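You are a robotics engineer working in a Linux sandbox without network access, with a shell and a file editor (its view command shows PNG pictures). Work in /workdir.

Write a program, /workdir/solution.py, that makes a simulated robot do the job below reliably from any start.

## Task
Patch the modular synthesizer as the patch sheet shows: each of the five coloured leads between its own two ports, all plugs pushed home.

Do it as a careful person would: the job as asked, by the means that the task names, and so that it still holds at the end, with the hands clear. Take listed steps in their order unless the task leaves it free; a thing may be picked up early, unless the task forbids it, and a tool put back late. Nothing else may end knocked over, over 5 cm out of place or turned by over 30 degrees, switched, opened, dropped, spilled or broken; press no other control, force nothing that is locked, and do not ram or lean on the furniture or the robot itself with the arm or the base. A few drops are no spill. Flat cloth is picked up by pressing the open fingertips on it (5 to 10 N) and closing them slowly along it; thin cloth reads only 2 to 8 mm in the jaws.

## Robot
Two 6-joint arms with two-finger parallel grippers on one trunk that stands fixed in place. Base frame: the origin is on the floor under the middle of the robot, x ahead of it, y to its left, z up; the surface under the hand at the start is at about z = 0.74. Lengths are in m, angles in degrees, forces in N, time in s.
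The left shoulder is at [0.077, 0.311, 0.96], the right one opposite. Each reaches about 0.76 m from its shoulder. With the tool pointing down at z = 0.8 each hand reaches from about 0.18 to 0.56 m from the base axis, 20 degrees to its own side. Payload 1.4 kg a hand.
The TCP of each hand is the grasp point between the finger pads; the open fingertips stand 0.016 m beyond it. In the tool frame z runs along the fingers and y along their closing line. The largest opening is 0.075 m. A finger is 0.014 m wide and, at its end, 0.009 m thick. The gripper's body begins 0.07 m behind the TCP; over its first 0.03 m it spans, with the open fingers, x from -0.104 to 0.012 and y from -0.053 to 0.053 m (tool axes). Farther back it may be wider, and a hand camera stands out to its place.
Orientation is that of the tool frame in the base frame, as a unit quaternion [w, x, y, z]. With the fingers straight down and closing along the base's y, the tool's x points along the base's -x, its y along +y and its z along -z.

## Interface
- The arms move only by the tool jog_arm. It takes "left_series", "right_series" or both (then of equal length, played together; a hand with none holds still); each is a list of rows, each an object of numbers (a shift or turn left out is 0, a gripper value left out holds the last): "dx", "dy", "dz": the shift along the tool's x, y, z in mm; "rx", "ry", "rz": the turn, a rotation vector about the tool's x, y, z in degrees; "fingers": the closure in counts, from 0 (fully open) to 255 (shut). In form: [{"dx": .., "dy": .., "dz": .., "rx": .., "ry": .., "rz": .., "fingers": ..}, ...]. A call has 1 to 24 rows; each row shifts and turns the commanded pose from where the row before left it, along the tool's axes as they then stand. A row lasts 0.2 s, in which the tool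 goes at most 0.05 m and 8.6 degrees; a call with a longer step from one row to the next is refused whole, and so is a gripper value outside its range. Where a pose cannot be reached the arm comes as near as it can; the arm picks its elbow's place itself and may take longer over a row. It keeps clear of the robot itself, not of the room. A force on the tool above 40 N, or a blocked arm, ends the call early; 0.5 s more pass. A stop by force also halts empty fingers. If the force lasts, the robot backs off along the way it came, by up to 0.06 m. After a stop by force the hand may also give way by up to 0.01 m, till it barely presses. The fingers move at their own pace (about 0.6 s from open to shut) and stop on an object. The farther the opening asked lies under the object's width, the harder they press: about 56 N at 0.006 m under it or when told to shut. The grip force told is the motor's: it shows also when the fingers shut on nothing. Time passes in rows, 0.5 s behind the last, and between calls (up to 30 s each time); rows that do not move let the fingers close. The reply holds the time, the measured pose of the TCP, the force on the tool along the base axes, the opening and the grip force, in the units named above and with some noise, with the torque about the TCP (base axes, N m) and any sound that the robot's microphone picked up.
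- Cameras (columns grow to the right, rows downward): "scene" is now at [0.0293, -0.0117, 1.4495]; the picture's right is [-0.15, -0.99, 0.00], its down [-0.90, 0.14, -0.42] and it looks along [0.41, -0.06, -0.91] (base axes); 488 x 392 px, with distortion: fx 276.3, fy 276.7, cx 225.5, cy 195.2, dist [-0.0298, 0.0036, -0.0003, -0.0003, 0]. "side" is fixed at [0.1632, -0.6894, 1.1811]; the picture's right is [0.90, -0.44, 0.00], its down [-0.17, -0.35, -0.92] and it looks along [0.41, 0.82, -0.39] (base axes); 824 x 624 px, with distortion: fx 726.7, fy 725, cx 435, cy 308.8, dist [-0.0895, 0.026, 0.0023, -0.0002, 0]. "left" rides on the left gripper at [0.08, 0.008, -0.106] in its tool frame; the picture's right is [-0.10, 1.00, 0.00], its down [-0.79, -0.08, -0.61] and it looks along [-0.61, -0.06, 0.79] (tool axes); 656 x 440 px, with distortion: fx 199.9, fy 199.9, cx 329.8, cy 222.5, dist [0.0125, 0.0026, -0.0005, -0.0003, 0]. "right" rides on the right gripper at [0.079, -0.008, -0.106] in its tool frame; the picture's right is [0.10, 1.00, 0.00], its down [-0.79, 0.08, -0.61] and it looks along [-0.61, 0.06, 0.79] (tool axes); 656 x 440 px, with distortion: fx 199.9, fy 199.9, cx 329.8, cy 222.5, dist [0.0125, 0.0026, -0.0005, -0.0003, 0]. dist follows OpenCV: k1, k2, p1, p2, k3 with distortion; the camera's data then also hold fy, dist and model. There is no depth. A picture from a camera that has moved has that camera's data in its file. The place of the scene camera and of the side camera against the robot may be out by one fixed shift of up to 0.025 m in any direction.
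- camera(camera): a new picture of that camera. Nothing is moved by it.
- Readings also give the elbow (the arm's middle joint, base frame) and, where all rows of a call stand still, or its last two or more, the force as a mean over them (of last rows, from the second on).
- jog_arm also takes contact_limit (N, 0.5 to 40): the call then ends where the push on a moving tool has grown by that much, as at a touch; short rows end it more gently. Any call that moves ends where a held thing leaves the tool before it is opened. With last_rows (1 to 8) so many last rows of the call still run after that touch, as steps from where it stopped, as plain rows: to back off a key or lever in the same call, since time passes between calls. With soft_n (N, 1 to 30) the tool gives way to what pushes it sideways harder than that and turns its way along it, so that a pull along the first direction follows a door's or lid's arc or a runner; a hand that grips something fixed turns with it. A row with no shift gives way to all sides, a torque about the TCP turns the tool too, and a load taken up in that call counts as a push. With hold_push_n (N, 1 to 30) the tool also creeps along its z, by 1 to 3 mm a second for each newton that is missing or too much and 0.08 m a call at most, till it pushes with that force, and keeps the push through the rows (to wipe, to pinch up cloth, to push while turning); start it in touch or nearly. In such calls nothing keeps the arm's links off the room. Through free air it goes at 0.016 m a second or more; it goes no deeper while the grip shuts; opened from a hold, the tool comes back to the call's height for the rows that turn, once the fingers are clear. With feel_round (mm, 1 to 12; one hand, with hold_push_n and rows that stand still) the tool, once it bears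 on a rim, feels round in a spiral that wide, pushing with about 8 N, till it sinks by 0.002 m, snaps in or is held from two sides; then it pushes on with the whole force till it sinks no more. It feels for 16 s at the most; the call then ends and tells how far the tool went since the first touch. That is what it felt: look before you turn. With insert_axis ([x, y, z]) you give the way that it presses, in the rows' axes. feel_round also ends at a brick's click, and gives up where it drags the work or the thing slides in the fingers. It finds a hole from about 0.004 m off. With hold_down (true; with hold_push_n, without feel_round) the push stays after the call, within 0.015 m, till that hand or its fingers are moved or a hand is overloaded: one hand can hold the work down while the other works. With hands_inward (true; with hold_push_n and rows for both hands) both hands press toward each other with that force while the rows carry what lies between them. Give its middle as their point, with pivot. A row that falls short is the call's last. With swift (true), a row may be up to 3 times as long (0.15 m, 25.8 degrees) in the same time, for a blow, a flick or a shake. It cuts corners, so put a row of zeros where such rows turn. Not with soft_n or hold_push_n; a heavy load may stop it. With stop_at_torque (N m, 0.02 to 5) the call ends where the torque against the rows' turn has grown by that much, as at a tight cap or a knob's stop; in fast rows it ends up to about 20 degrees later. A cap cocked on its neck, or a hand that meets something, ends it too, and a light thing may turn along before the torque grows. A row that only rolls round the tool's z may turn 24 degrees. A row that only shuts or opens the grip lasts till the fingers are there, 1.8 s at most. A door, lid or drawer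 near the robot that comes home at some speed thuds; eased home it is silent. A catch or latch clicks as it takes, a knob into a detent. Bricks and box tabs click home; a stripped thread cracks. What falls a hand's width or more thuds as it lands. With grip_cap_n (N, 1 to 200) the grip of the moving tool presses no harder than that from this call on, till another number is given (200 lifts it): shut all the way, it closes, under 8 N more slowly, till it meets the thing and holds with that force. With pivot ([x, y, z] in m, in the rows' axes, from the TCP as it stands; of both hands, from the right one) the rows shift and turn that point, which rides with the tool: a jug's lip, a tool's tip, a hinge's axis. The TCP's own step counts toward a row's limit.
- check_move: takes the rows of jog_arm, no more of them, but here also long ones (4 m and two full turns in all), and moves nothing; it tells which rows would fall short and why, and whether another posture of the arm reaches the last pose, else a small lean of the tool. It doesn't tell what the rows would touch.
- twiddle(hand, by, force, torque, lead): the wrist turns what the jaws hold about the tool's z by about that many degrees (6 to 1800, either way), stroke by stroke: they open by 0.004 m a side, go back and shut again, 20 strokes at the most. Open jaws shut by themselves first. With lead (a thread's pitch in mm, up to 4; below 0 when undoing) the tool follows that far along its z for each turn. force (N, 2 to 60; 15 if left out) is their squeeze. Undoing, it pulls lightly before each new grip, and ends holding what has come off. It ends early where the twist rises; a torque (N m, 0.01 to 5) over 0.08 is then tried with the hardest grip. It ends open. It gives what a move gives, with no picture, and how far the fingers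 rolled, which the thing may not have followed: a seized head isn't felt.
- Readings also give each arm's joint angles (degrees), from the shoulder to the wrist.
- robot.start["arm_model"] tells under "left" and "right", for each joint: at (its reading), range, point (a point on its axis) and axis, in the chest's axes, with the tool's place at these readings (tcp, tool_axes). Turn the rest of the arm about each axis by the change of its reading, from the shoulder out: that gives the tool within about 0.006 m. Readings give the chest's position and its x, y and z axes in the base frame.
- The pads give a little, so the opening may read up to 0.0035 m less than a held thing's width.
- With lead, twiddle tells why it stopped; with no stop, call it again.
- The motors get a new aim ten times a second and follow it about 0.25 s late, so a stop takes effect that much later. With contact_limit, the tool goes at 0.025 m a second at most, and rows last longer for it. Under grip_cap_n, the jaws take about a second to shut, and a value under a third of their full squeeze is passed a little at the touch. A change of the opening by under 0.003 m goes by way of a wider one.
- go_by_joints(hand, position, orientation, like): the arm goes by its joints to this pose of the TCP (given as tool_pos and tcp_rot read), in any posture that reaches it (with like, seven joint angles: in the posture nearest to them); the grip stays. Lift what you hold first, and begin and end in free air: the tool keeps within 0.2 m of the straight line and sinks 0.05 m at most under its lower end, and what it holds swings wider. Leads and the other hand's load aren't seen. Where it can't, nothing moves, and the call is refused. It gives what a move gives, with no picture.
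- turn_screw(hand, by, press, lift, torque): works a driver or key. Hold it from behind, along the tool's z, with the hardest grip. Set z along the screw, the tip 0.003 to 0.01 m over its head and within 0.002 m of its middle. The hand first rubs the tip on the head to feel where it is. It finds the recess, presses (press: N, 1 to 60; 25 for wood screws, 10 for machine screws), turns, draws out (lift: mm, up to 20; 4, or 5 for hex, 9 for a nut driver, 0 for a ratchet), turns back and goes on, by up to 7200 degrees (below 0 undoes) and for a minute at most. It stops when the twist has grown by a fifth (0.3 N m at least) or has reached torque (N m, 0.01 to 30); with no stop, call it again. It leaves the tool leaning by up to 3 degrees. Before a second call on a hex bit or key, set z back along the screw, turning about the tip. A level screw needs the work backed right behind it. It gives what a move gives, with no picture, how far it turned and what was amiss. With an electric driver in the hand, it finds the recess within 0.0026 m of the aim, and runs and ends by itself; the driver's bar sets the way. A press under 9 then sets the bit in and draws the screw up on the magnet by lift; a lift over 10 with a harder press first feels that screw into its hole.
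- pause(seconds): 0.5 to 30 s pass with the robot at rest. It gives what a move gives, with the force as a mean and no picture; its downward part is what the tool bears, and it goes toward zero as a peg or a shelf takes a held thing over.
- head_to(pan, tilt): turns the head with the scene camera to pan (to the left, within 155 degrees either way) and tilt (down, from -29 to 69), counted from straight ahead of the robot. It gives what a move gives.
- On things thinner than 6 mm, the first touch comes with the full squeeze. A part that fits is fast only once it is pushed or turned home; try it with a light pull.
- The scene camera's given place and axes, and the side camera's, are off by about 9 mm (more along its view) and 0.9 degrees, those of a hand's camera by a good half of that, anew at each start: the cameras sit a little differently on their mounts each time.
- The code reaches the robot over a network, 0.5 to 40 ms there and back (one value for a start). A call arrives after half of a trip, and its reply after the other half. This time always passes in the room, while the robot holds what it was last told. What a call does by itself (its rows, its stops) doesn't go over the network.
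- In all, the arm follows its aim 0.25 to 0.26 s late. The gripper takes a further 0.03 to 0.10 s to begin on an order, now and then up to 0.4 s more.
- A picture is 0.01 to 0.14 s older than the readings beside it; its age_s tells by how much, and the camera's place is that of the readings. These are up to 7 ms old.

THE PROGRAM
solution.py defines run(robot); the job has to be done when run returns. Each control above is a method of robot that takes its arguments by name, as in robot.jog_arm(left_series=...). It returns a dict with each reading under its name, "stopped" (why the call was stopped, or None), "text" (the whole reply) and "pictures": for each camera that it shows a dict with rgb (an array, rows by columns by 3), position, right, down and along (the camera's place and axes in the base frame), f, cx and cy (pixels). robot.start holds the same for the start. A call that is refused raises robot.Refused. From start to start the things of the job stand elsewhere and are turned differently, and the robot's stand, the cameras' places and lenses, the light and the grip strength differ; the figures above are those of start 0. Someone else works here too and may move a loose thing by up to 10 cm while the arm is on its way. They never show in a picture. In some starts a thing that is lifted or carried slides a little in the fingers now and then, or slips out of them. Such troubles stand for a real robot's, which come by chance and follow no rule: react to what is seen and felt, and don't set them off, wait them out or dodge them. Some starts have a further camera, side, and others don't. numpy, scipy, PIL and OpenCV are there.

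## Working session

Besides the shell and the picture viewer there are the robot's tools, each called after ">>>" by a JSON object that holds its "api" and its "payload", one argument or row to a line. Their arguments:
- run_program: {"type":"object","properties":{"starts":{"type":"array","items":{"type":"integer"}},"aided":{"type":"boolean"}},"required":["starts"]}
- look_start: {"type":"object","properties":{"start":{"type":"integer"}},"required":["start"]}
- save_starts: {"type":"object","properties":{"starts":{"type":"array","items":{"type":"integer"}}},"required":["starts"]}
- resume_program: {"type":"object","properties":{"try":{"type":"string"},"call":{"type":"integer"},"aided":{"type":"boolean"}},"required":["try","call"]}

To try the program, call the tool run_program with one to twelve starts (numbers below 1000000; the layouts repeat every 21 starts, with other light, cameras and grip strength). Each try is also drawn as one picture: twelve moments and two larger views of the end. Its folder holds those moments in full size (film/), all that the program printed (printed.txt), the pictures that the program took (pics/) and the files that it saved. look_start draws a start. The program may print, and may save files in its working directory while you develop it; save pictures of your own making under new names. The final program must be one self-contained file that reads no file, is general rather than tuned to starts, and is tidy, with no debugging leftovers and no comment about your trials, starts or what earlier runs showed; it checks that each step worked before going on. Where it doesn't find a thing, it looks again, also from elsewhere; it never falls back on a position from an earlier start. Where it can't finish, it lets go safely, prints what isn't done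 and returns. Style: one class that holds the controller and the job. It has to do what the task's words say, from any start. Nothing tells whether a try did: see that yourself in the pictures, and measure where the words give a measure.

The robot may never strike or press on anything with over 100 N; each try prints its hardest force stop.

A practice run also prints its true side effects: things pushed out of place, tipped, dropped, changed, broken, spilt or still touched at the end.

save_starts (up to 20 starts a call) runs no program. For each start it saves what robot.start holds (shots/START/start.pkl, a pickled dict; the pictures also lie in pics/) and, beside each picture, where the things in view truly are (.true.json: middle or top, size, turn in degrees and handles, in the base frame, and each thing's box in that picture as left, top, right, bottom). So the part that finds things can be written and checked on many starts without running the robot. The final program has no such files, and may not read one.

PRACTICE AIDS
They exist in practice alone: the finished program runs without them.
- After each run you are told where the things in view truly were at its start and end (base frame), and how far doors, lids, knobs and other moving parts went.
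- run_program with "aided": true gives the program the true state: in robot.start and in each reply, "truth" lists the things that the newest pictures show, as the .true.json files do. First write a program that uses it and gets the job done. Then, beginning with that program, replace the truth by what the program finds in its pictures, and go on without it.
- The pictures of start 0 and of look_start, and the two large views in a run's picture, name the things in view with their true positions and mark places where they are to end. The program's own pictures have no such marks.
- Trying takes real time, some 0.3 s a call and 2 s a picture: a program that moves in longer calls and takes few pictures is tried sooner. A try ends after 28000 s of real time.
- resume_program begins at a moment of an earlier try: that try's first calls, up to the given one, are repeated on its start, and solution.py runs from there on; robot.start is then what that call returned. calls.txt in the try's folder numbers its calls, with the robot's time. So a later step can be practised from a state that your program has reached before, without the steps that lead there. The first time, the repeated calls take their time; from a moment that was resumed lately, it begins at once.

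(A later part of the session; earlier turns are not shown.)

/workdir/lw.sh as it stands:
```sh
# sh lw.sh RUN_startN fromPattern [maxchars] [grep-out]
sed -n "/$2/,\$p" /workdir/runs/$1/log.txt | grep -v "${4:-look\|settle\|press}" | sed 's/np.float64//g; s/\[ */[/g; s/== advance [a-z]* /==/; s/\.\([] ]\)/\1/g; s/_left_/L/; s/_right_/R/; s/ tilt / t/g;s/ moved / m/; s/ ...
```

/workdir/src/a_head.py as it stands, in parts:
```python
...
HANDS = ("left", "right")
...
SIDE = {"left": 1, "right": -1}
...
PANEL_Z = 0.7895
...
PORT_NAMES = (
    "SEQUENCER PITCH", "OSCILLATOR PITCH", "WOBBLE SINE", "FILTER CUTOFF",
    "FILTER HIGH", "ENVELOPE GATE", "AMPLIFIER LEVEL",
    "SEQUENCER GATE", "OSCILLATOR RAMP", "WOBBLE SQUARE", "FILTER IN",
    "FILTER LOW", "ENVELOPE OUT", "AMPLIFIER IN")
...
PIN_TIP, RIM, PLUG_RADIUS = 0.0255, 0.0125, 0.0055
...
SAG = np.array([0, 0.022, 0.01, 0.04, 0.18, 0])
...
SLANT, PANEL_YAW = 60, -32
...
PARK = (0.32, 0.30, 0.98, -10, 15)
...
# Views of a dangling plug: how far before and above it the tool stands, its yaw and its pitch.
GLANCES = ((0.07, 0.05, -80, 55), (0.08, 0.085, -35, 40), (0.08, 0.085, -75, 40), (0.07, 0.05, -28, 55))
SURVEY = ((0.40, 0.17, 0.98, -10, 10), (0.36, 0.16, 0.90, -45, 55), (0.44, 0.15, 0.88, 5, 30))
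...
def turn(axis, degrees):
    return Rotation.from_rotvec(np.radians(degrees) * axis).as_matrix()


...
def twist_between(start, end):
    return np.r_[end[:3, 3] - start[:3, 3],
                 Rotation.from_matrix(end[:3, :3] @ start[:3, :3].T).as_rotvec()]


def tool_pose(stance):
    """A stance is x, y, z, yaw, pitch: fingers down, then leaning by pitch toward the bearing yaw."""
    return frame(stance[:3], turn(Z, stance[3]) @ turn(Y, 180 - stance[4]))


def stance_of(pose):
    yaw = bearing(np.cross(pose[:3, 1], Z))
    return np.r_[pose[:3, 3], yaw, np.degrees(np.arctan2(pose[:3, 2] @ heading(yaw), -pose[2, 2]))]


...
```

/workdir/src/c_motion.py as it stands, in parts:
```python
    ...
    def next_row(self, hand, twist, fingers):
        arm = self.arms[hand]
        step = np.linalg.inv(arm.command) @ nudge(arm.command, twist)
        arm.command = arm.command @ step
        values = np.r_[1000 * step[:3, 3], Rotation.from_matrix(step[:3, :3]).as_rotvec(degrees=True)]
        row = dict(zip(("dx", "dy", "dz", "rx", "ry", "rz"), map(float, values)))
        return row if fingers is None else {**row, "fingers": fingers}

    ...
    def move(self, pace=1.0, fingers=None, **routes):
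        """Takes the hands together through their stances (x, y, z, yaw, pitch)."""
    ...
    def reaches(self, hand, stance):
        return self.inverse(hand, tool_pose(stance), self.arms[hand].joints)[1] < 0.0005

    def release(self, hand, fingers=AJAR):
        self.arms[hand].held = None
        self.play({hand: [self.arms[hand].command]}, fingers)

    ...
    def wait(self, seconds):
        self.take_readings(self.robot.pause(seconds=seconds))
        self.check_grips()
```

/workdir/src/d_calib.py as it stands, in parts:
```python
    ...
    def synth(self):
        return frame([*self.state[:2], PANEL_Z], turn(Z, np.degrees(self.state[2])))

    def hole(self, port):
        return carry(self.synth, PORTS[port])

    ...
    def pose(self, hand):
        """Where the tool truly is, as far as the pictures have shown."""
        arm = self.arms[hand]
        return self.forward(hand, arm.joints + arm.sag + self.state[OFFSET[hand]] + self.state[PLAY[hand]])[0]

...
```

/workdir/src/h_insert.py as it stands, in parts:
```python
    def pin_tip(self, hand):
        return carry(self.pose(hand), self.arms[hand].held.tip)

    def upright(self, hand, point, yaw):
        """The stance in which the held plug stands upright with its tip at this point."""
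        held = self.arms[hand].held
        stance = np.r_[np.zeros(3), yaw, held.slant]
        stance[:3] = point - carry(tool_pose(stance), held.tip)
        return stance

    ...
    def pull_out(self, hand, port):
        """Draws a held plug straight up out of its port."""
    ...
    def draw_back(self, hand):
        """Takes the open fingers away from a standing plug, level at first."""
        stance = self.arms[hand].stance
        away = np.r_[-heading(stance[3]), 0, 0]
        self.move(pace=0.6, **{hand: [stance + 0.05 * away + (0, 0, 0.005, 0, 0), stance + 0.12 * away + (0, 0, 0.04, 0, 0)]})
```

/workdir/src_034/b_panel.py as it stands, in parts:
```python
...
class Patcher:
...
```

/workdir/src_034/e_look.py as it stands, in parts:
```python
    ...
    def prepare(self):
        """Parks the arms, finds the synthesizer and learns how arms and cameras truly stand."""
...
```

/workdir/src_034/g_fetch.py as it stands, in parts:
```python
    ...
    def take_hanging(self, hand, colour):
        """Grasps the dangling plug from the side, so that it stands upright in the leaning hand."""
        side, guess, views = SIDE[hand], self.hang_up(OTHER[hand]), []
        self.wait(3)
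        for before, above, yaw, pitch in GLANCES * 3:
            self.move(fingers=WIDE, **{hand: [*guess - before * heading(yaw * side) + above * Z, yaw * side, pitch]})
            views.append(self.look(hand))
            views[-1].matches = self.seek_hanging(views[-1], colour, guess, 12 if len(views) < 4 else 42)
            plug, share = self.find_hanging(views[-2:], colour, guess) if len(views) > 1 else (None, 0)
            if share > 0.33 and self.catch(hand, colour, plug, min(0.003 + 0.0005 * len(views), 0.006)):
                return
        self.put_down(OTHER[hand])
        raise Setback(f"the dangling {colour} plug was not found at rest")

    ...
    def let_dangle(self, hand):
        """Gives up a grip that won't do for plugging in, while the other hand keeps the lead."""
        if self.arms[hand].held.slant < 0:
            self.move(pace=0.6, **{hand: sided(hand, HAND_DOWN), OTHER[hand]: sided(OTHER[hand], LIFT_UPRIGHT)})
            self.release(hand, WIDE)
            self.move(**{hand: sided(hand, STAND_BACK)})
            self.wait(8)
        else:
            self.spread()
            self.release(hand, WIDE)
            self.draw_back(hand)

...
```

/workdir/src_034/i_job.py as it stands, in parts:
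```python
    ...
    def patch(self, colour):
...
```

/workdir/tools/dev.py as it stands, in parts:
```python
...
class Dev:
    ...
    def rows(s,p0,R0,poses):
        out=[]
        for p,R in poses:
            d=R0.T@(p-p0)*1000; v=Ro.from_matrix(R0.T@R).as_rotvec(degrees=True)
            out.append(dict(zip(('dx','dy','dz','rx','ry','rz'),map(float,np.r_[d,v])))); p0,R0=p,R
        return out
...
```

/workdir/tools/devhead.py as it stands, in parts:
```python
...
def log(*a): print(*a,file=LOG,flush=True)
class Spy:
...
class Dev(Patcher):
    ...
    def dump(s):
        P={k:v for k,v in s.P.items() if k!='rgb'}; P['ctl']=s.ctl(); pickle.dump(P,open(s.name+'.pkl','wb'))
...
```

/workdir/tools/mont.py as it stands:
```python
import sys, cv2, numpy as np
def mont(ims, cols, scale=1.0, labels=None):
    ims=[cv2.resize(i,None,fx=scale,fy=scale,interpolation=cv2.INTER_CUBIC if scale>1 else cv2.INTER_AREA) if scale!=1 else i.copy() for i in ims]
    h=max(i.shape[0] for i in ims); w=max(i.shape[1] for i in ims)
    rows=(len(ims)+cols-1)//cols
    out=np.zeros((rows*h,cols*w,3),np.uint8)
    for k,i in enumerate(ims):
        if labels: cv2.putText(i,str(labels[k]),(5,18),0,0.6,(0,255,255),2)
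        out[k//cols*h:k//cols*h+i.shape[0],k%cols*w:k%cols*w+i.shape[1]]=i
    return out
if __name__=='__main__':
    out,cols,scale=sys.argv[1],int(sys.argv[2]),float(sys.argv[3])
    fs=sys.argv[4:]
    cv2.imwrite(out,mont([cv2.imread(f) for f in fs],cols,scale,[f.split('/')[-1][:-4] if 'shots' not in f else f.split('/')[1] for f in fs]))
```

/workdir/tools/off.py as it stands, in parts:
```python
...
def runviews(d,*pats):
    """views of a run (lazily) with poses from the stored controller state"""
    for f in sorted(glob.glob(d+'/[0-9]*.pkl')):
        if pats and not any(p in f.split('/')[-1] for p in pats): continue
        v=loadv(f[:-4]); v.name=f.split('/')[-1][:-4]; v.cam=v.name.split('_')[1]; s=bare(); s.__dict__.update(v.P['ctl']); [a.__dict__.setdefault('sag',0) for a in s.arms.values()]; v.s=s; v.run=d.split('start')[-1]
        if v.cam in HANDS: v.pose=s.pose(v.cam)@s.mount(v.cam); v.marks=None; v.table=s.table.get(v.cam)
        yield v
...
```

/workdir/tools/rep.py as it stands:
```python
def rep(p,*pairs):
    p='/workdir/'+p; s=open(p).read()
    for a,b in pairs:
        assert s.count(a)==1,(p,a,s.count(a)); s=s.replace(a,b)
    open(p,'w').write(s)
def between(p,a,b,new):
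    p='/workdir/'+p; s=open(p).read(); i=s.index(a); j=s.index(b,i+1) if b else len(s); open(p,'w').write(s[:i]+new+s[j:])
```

View /workdir/v/a.png

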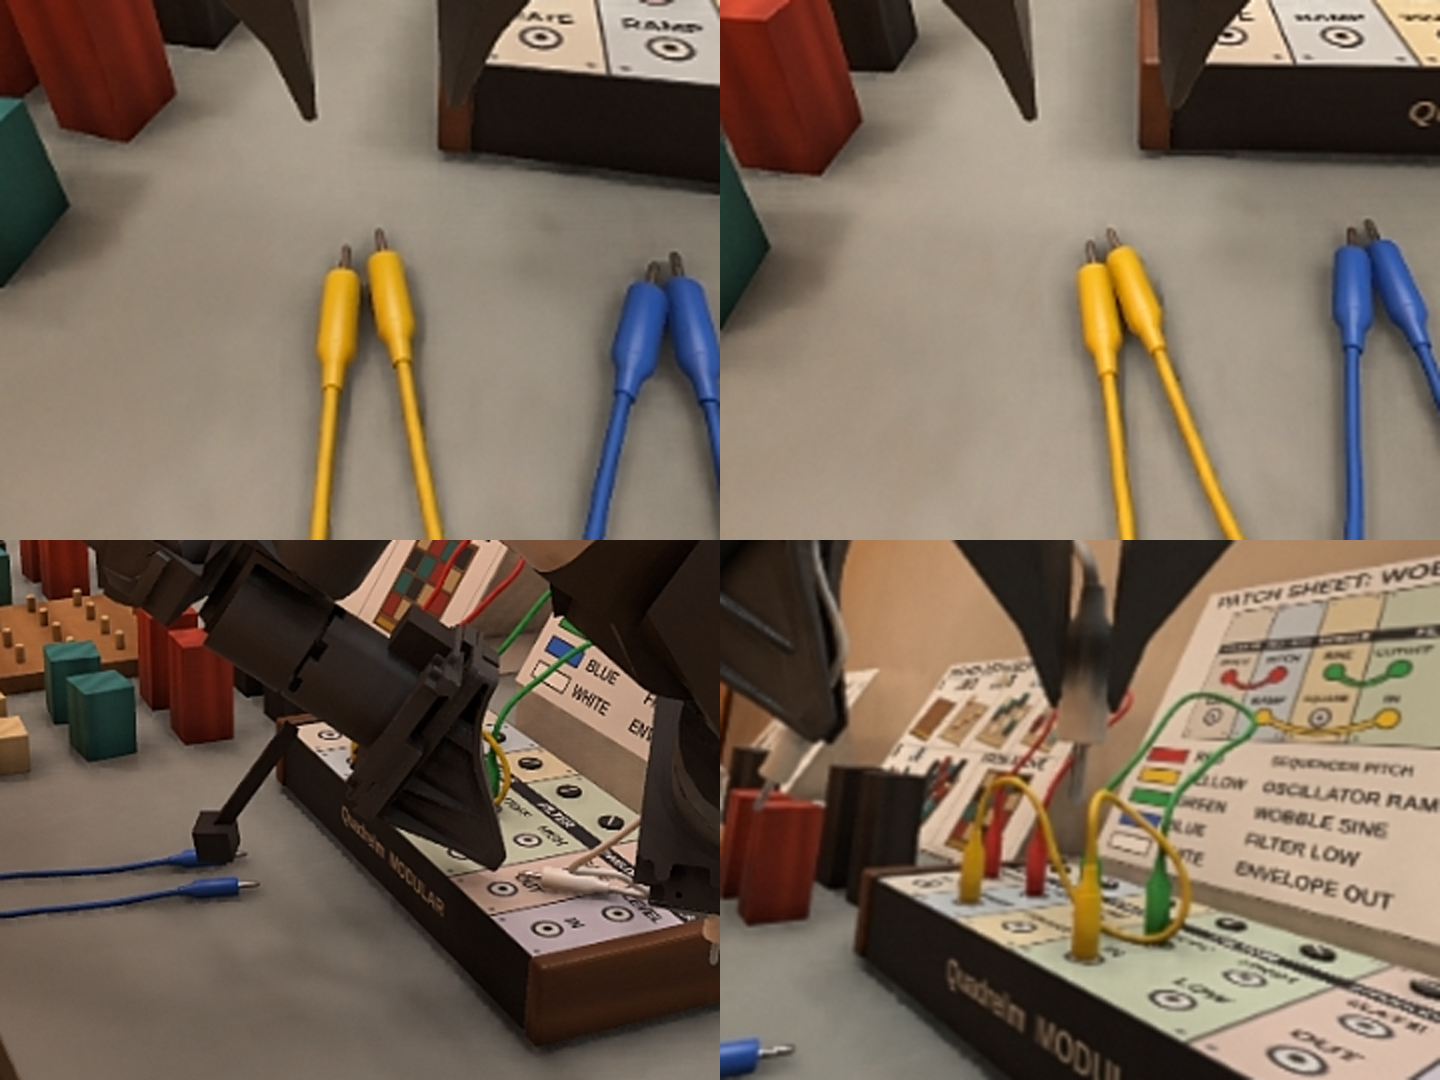

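```bash
cd /workdir; grep "out of reach\|STOP" runs/034_start58/log.txt; tail -8 runs/034_start58/calls.txt; ls runs/034_start58/film; cat > /tmp/r4.py <<'E'
import sys; sys.path.insert(0,'/workdir/tools')
from off import *
for v in runviews('runs/034_start58','073_','074_','075_','076_'):
    s=v.s; print(v.name,[(h,s.arms[h].stance.round(3),stance_of(s.pose(h)).round(3),np.degrees(s.arms[h].joints).round()) for h in HANDS])
E
python /tmp/r4.py; python tools/mont.py v/a.png 2 1.0 runs/034_start58/07[2356]_right*.png
```

```text
  STOP 73 stopped in row 1 (right hand): the arm was blocked; the commanded pose is now the measured one
  STOP 147 stopped in row 1 (right hand): the arm was blocked; the commanded pose is now the measured one
  STOP 233 stopped in row 1 (right hand): the arm was blocked; the commanded pose is now the measured one
  > 285 right hand out of reach, approached as far as the arm can: row 7 (row 7: the arm would meet the robot's body; short by 0.003 m and
  > 288 right hand out of reach, approached as far as the arm can: row 1 (row 1: the arm would meet the robot's body; short by 0.003 m and
  STOP 291 stopped in row 3 (right hand): the force on the tool passed its limit at 44 N (the readings are from after the stop) (hand on the robot's body); the c
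284 518.2 s camera
285 522.1 s jog_arm
286 522.8 s go_by_joints
287 522.8 s camera
288 529.2 s jog_arm
289 529.9 s go_by_joints
290 529.9 s camera
291 532.1 s jog_arm
00_0s.png
01_17s.png
02_41s.png
03_81s.png
04_108s.png
05_130s.png
06_166s.png
07_216s.png
08_262s.png
09_350s.png
10_438s.png
11_532s.png
073_right_281 [('left', array([  0.34,   0.07,   1.08, -55.  ,  16.  ]), array([  0.341,   0.07 ,   1.073, -55.152,  18.356]), array([ 40.,  18.,  62.,  83.,  85., -17.])), ('right', array([ 0.388, -0.017,  0.869, 52.   , 55.24 ]), array([ 0.386, -0.021,  0.867, 51.848, 54.145]), array([ 35.,  13., 134., -17.,  76.,  -8.]))]
074_right_284 [('left', array([  0.34,   0.07,   1.08, -55.  ,  16.  ]), array([  0.341,   0.07 ,   1.073, -55.153,  18.358]), array([ 40.,  18.,  62.,  83.,  85., -17.])), ('right', array([ 0.347, -0.057,  0.903, 75.   , 40.   ]), array([ 0.346, -0.06 ,  0.901, 74.335, 38.882]), array([ 31.,   6., 122.,  25.,  64., -33.]))]
075_right_287 [('left', array([  0.34,   0.07,   1.08, -55.  ,  16.  ]), array([  0.341,   0.07 ,   1.073, -55.149,  18.355]), array([ 40.,  18.,  62.,  83.,  85., -17.])), ('right', array([ 0.306, -0.013,  0.868, 28.   , 55.   ]), array([ 0.306, -0.018,  0.871, 30.861, 53.178]), array([ 55.,   3., 144., -14., 109.,  17.]))]
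076_right_290 [('left', array([  0.34,   0.07,   1.08, -55.  ,  16.  ]), array([  0.341,   0.07 ,   1.073, -55.126,  18.358]), array([ 40.,  18.,  62.,  83.,  85., -17.])), ('right', array([ 0.324,  0.024,  0.853, 52.   , 70.   ]), array([ 0.306, -0.014,  0.871, 31.663, 55.144]), array([ 55.,   3., 146., -18., 109.,  16.]))]
```

View /workdir/v/a.png

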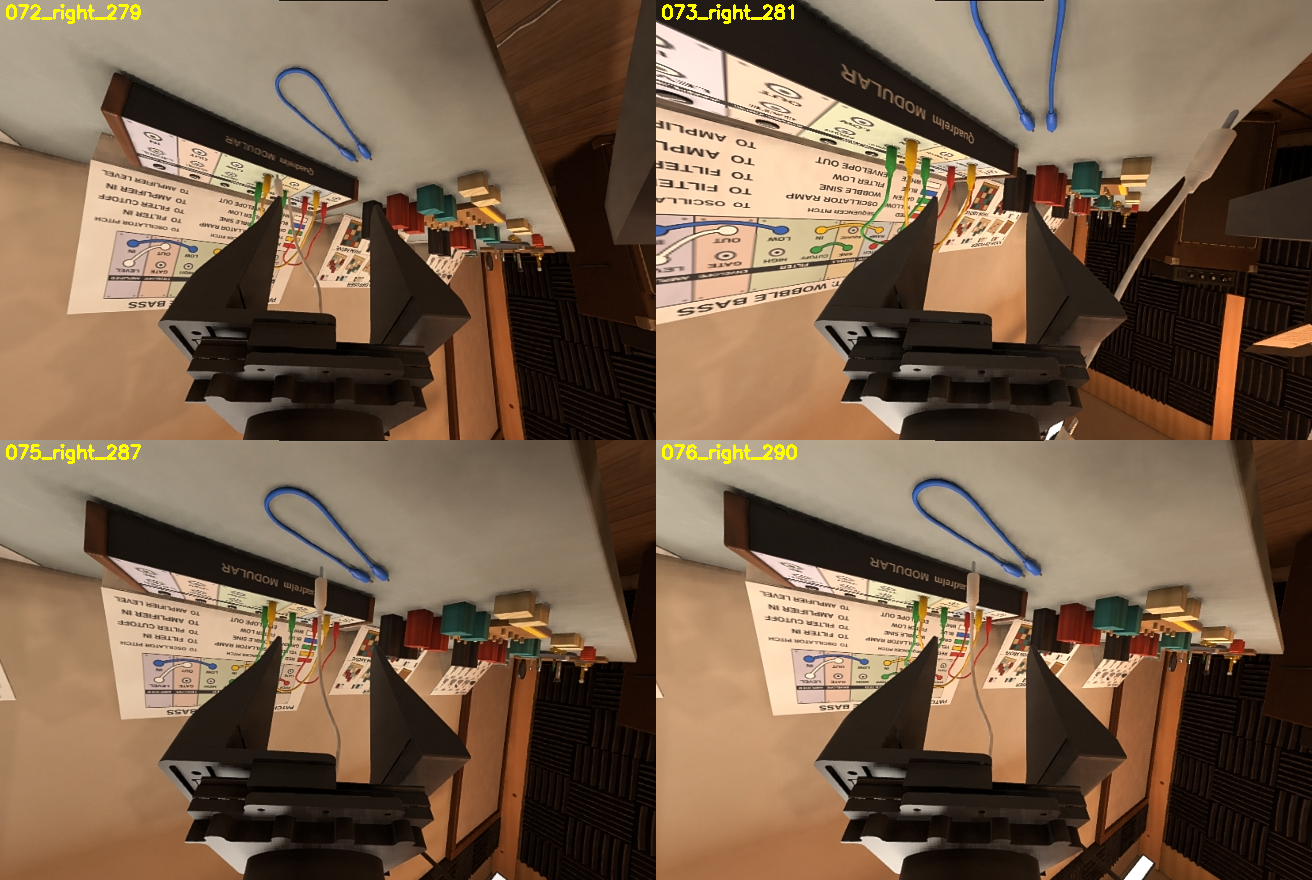

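```bash
cd /workdir
cat > e13.py <<'E'
def bodymap(s):
    out=[]; h='left'; arm=s.arms[h]
    for y,z,yaw,pitch in product((-.06,0,.06,.14),(.83,.92),(-10,-30,-55,-80),(15,40,55,70,85)):
        keep=arm.command; rows=[]; xs=np.arange(.44,.2,-.0105)
        for x in xs: rows.append(s.next_row(h,twist_between(arm.command,tool_pose([x,y,z,yaw,pitch])),None))
        arm.command=keep
        try: t=s.robot.r.check_move(left_series=rows)['text']
        except Exception as e: t='ERR '+str(e)
        out.append((y,z,yaw,pitch,xs,t))
    pickle.dump(out,open('body.pkl','wb'))
class T(Dev):
    most_setbacks=3
    def play(s,paths,*a,**k):
        s.dev={h:(np.linalg.norm(p[-1][:3,3]-s.arms[h].read[:3,3])) for h,p in paths.items()}
        return Dev.play(s,paths,*a,**k)
    def press(s,h,yaw,F):
        r=Patcher.press(s,h,yaw,F); log('  press',F,((s.pin_tip(h)-s.aim)*1000@turn(Z,yaw)).round(1),round(s.dev[h]*1000),'' if r else 'BLOCKED'); return r
    def plug_in(s,hand,col,port):
        if hand=='left':
            for h,k in (('left',5+7),('right',4+7),('left',4),('right',7),('left',1+7),('right',6+7),('left',3+7),('right',1),('left',3),('right',3+7)):
                p=PORT_NAMES[k]
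                if not s.reaches(h,s.upright(h,s.hole(p),PANEL_YAW*SIDE[h])): continue
                s.test=True; log('port',h,k); Dev.plug_in(s,h,col,p)
            s.test=False
        Dev.plug_in(s,hand,col,port)
    def seat(s,h,col,port):
        yaw=PANEL_YAW*SIDE[h]
        if s.test: return s.pull_out(h,port)
        for F in range(11,25,1):
            if not s.press(h,yaw,F): break
        s.press(h,yaw,4); s.press(h,yaw,0); s.standing[port]=PANEL_Z+RIM; s.home.add(port); s.release(h); s.draw_back(h)
def run(robot):
    import traceback
    try:
        s=T(Spy(robot)); s.robot.most=6; s.prepare()
        if abs(s.synth[1,3]-.048)<.006: s.move(left=[.4,.06,.9,-40,40]); bodymap(s); s.move(left=PARK)
        s.patch('white')
    except Exception: log(traceback.format_exc()[-300:])
    print(len(s.home),s.robot.time)
E
python - <<'E'
import sys; sys.path.insert(0,'tools')
from rep import *
rep('src/a_head.py',("(0.07, 0.05, -28, 55))","(0.07, 0.06, -42, 52))"),("(0.08, 0.085, -75, 40)","(0.08, 0.085, -85, 40)"))
rep('src/g_fetch.py',("            self.wait(8)","            self.wait(11)"),("if share > 0.33 and self.catch","if share > 0.42 and self.catch"))
E
sh mk.sh e13.py
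```

```text
(no output)
```

>>> {"api": "run_program", "payload": {
  "starts": [43,54,56,63,65],
  "aided": true
}}

```text
start 43: the program ran to its end; ended at 741 s after 811 calls; force stops 0; side effects: none; picture: runs/035_start43/film.png
truly, at the start (base frame, m): red synth lead middle [0.304, -0.059, 0.743]; red plug middle [0.4, -0.043, 0.746], turned -93.0 degrees; red plug middle [0.398, -0.085, 0.746], turned -93.0 degrees; yellow synth lead middle [0.39, 0.304, 0.743]; yellow plug middle [0.488, 0.304, 0.746], turned -103.0 degrees; yellow plug middle [0.479, 0.263, 0.746], turned -103.0 degrees; green synth lead middle [0.453, -0.21, 0.743]; green plug middle [0.551, -0.203, 0.746], turned -98.0 degrees; green plug middle [0.545, -0.245, 0.746], turned -98.0 degrees; blue synth lead middle [0.302, 0.119, 0.743]; blue plug middle [0.395, 0.149, 0.746], turned -84.0 degrees; blue plug middle [0.399, 0.108, 0.746], turned -84.0 degrees; white synth lead middle [0.279, 0.039, 0.743]; white plug middle [0.371, 0.073, 0.746], turned -82.0 degrees; white plug middle [0.377, 0.031, 0.746], turned -82.0 degrees; brown mailer left front ear middle [0.304, -0.418, 0.741], turned to -0.0 degrees (shut 90.0, open 0.0)
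truly, at the end (base frame, m): red synth lead middle [0.304, -0.059, 0.743]; red plug middle [0.4, -0.043, 0.746], turned -93.0 degrees; red plug middle [0.398, -0.085, 0.746], turned -93.0 degrees; yellow synth lead middle [0.39, 0.304, 0.743]; yellow plug middle [0.488, 0.304, 0.746], turned -103.0 degrees; yellow plug middle [0.479, 0.263, 0.746], turned -103.0 degrees; green synth lead middle [0.453, -0.21, 0.743]; green plug middle [0.551, -0.203, 0.746], turned -98.0 degrees; green plug middle [0.545, -0.245, 0.746], turned -98.0 degrees; blue synth lead middle [0.302, 0.119, 0.743]; blue plug middle [0.395, 0.149, 0.746], turned -84.0 degrees; blue plug middle [0.399, 0.108, 0.746], turned -84.0 degrees; white synth lead middle [0.53, -0.106, 0.819]; white plug middle [0.511, -0.051, 0.802], turned 56.0 degrees; white plug middle [0.558, -0.096, 0.802], turned 29.0 degrees; modular synthesizer middle [0.556, 0.048, 0.766], turned -86.0 degrees
truly, parts that move: brown mailer left front ear turns from 90 (shut) to 0 (open) degrees: -0 at the start, -0 to -0 on the way, -0 at the end; brown mailer left inner wall turns from 90 (shut) to 0 (open) degrees: -0 at the start, -0 to -0 on the way, -0 at the end
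2 741.4

start 54: the program ran to its end; ended at 421 s after 323 calls; force stops 0; side effects: none; picture: runs/035_start54/film.png
truly, at the start (base frame, m): red synth lead middle [0.318, -0.114, 0.744]; red plug middle [0.411, -0.093, 0.746], turned -88.0 degrees; red plug middle [0.413, -0.135, 0.746], turned -88.0 degrees; yellow synth lead middle [0.384, 0.201, 0.743]; yellow plug middle [0.468, 0.251, 0.746], turned -72.0 degrees; yellow plug middle [0.481, 0.211, 0.746], turned -72.0 degrees; green synth lead middle [0.226, -0.086, 0.742]; green plug middle [0.318, -0.054, 0.746], turned -83.0 degrees; green plug middle [0.323, -0.096, 0.746], turned -83.0 degrees; blue synth lead middle [0.306, 0.099, 0.743]; blue plug middle [0.402, 0.115, 0.746], turned -93.0 degrees; blue plug middle [0.4, 0.073, 0.746], turned -93.0 degrees; white synth lead middle [0.301, -0.027, 0.743]; white plug middle [0.391, 0.008, 0.746], turned -79.0 degrees; white plug middle [0.399, -0.033, 0.746], turned -79.0 degrees; low block middle [0.305, 0.318, 0.755], turned -94.0 degrees
truly, at the end (base frame, m): red synth lead middle [0.318, -0.114, 0.744]; red plug middle [0.411, -0.093, 0.746], turned -88.0 degrees; red plug middle [0.413, -0.135, 0.746], turned -88.0 degrees; yellow synth lead middle [0.384, 0.201, 0.743]; yellow plug middle [0.468, 0.251, 0.746], turned -72.0 degrees; yellow plug middle [0.481, 0.211, 0.746], turned -72.0 degrees; green synth lead middle [0.225, -0.086, 0.742]; green plug middle [0.318, -0.055, 0.746], turned -84.0 degrees; green plug middle [0.323, -0.096, 0.746], turned -83.0 degrees; blue synth lead middle [0.306, 0.099, 0.743]; blue plug middle [0.402, 0.115, 0.746], turned -93.0 degrees; blue plug middle [0.4, 0.073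, 0.746], turned -93.0 degrees; white synth lead middle [0.541, -0.169, 0.824]; white plug middle [0.492, -0.131, 0.802], turned 145.0 degrees; white plug middle [0.536, -0.179, 0.802], turned 119.0 degrees; modular synthesizer middle [0.543, -0.035, 0.766], turned -90.0 degrees
truly, parts that move: brown mailer left inner wall turns from 90 (shut) to 0 (open) degrees: -0 at the start, -0 to -0 on the way, -0 at the end
2 421.3

start 56: the program ran to its end; ended at 367 s after 269 calls; force stops 0; side effects: none; picture: runs/035_start56/film.png
truly, at the start (base frame, m): red synth lead middle [0.299, -0.079, 0.744]; red plug middle [0.387, -0.081, 0.746], turned -109.0 degrees; red plug middle [0.395, -0.119, 0.746], turned -104.0 degrees; yellow synth lead middle [0.352, 0.184, 0.743]; yellow plug middle [0.444, 0.215, 0.746], turned -84.0 degrees; yellow plug middle [0.449, 0.174, 0.746], turned -84.0 degrees; green synth lead middle [0.278, -0.193, 0.743]; green plug middle [0.369, -0.158, 0.746], turned -81.0 degrees; green plug middle [0.376, -0.199, 0.746], turned -81.0 degrees; blue synth lead middle [0.254, 0.029, 0.743]; blue plug middle [0.352, 0.036, 0.746], turned -98.0 degrees; blue plug middle [0.345, -0.01, 0.746], turned -102.0 degrees; white synth lead middle [0.315, -0.024, 0.744]; white plug middle [0.416, 0.003, 0.746], turned -85.0 degrees; white plug middle [0.405, -0.035, 0.746], turned -81.0 degrees; short block middle [0.385, 0.318, 0.767], turned -86.0 degrees
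truly, at the end (base frame, m): red synth lead middle [0.346, -0.041, 0.751]; red plug middle [0.411, -0.103, 0.746], turned 54.0 degrees; red plug middle [0.394, -0.123, 0.746], turned 23.0 degrees; yellow synth lead middle [0.352, 0.184, 0.743]; yellow plug middle [0.444, 0.215, 0.746], turned -84.0 degrees; yellow plug middle [0.449, 0.174, 0.746], turned -84.0 degrees; green synth lead middle [0.278, -0.193, 0.743]; green plug middle [0.369, -0.158, 0.746], turned -81.0 degrees; green plug middle [0.376, -0.199, 0.746], turned -81.0 degrees; blue synth lead middle [0.261, 0.008, 0.743]; blue plug middle [0.354, 0.037, 0.746], turned -85.0 degrees; blue plug middle [0.358, 0.006, 0.746], turned -78.0 degrees; white synth lead middle [0.566, -0.17, 0.825]; white plug middle [0.511, -0.14, 0.802], turned 144.0 degrees; white plug middle [0.558, -0.185, 0.802], turned 107.0 degrees; modular synthesizer middle [0.558, -0.041, 0.766], turned -87.0 degrees
truly, parts that move: brown mailer left inner wall turns from 90 (shut) to 0 (open) degrees: -0 at the start, -0 to -0 on the way, -0 at the end
2 367.4

start 63: the program ran to its end; ended at 359 s after 270 calls; force stops 0; side effects: none; picture: runs/035_start63/film.png
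truly, at the start (base frame, m): red synth lead middle [0.291, -0.078, 0.744]; red plug middle [0.389, -0.08, 0.746], turned -101.0 degrees; red plug middle [0.374, -0.133, 0.746], turned -112.0 degrees; yellow synth lead middle [0.287, 0.204, 0.743]; yellow plug middle [0.384, 0.219, 0.746], turned -94.0 degrees; yellow plug middle [0.381, 0.177, 0.746], turned -94.0 degrees; green synth lead middle [0.431, -0.277, 0.743]; green plug middle [0.517, -0.23, 0.746], turned -74.0 degrees; green plug middle [0.529, -0.27, 0.746], turned -74.0 degrees; blue synth lead middle [0.294, 0.107, 0.743]; blue plug middle [0.391, 0.108, 0.746], turned -101.0 degrees; blue plug middle [0.383, 0.067, 0.746], turned -101.0 degrees; white synth lead middle [0.316, -0.049, 0.743]; white plug middle [0.39, 0.016, 0.746], turned -62.0 degrees; white plug middle [0.411, -0.021, 0.746], turned -61.0 degrees; low block middle [0.305, 0.318, 0.755], turned -94.0 degrees
truly, at the end (base frame, m): red synth lead middle [0.288, -0.098, 0.759]; red plug middle [0.385, -0.091, 0.747], turned -174.0 degrees; red plug middle [0.371, -0.141, 0.746], turned -110.0 degrees; yellow synth lead middle [0.287, 0.204, 0.743]; yellow plug middle [0.384, 0.219, 0.746], turned -94.0 degrees; yellow plug middle [0.381, 0.177, 0.746], turned -94.0 degrees; green synth lead middle [0.431, -0.277, 0.743]; green plug middle [0.517, -0.23, 0.746], turned -74.0 degrees; green plug middle [0.529, -0.27, 0.746], turned -74.0 degrees; blue synth lead middle [0.294, 0.107, 0.743]; blue plug middle [0.391, 0.108, 0.746], turned -101.0 degrees; blue plug middle [0.383, 0.067, 0.746], turned -101.0 degrees; white synth lead middle [0.56, -0.096, 0.824]; white plug middle [0.498, -0.073, 0.802], turned 148.0 degrees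; white plug middle [0.541, -0.121, 0.802], turned 77.0 degrees; modular synthesizer middle [0.553, 0.022, 0.766], turned -91.0 degrees
truly, parts that move: brown mailer left inner wall turns from 90 (shut) to 0 (open) degrees: -0 at the start, -0 to -0 on the way, -0 at the end
2 358.6

start 65: the program ran to its end; ended at 320 s after 219 calls; force stops 0; side effects: none; picture: runs/035_start65/film.png
truly, at the start (base frame, m): red synth lead middle [0.302, -0.151, 0.743]; red plug middle [0.373, -0.084, 0.746], turned -59.0 degrees; red plug middle [0.394, -0.12, 0.746], turned -60.0 degrees; yellow synth lead middle [0.276, 0.211, 0.743]; yellow plug middle [0.372, 0.197, 0.746], turned -110.0 degrees; yellow plug middle [0.357, 0.158, 0.746], turned -110.0 degrees; green synth lead middle [0.297, -0.218, 0.744]; green plug middle [0.394, -0.208, 0.746], turned -95.0 degrees; green plug middle [0.391, -0.245, 0.746], turned -96.0 degrees; blue synth lead middle [0.284, 0.065, 0.743]; blue plug middle [0.38, 0.083, 0.746], turned -91.0 degrees; blue plug middle [0.379, 0.041, 0.746], turned -91.0 degrees; white synth lead middle [0.306, -0.021, 0.743]; white plug middle [0.401, 0.003, 0.746], turned -88.0 degrees; white plug middle [0.402, -0.039, 0.746], turned -88.0 degrees; short block middle [0.385, 0.318, 0.767], turned -86.0 degrees
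truly, at the end (base frame, m): red synth lead middle [0.302, -0.151, 0.743]; red plug middle [0.373, -0.084, 0.746], turned -59.0 degrees; red plug middle [0.394, -0.12, 0.746], turned -60.0 degrees; yellow synth lead middle [0.276, 0.211, 0.743]; yellow plug middle [0.372, 0.197, 0.746], turned -110.0 degrees; yellow plug middle [0.357, 0.158, 0.746], turned -110.0 degrees; green synth lead middle [0.297, -0.218, 0.744]; green plug middle [0.394, -0.208, 0.746], turned -95.0 degrees; green plug middle [0.391, -0.245, 0.746], turned -96.0 degrees; blue synth lead middle [0.284, 0.065, 0.743]; blue plug middle [0.38, 0.083, 0.746], turned -91.0 degrees; blue plug middle [0.379, 0.041, 0.746], turned -91.0 degrees; white synth lead middle [0.569, -0.165, 0.825]; white plug middle [0.508, -0.148, 0.806], turned 149.0 degrees; white plug middle [0.556, -0.193, 0.802], turned 93.0 degrees; brown mailer left inner wall middle [0.385, -0.389, 0.741], turned to -0.0 degrees (shut 90.0, open 0.0)
truly, parts that move: brown mailer left inner wall turns from 90 (shut) to 0 (open) degrees: -0 at the start, -0 to -0 on the way, -0 at the end
2 319.8
```

```bash
cd /workdir; ls; ls runs | tail -30; wc -l src/*
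```

```text
__pycache__
e1.py
e10.py
e11.py
e12.py
e13.py
e2.py
e3.py
e4.py
e5.py
e6.py
e7.py
e8.py
e9.py
lg.sh
lw.sh
mk.sh
pics
runs
shots
solution.py
src
src_034
start0
tools
v
030_start24
030_start29
030_start31
030_start32
030_start33
030_start35
030_start36
030_start37
030_start38
031_start32
032_start38
033_start42
033_start44
033_start45
033_start47
033_start49
033_start51
034_start43
034_start50
034_start54
034_start56
034_start58
034_start63
034_start66
034_start68
035_start43
035_start54
035_start56
035_start63
035_start65
  289 src/a_head.py
   86 src/b_panel.py
  183 src/c_motion.py
   78 src/d_calib.py
   48 src/e_look.py
  117 src/f_plug.py
  196 src/g_fetch.py
  144 src/h_insert.py
   53 src/i_job.py
 1194 total
```

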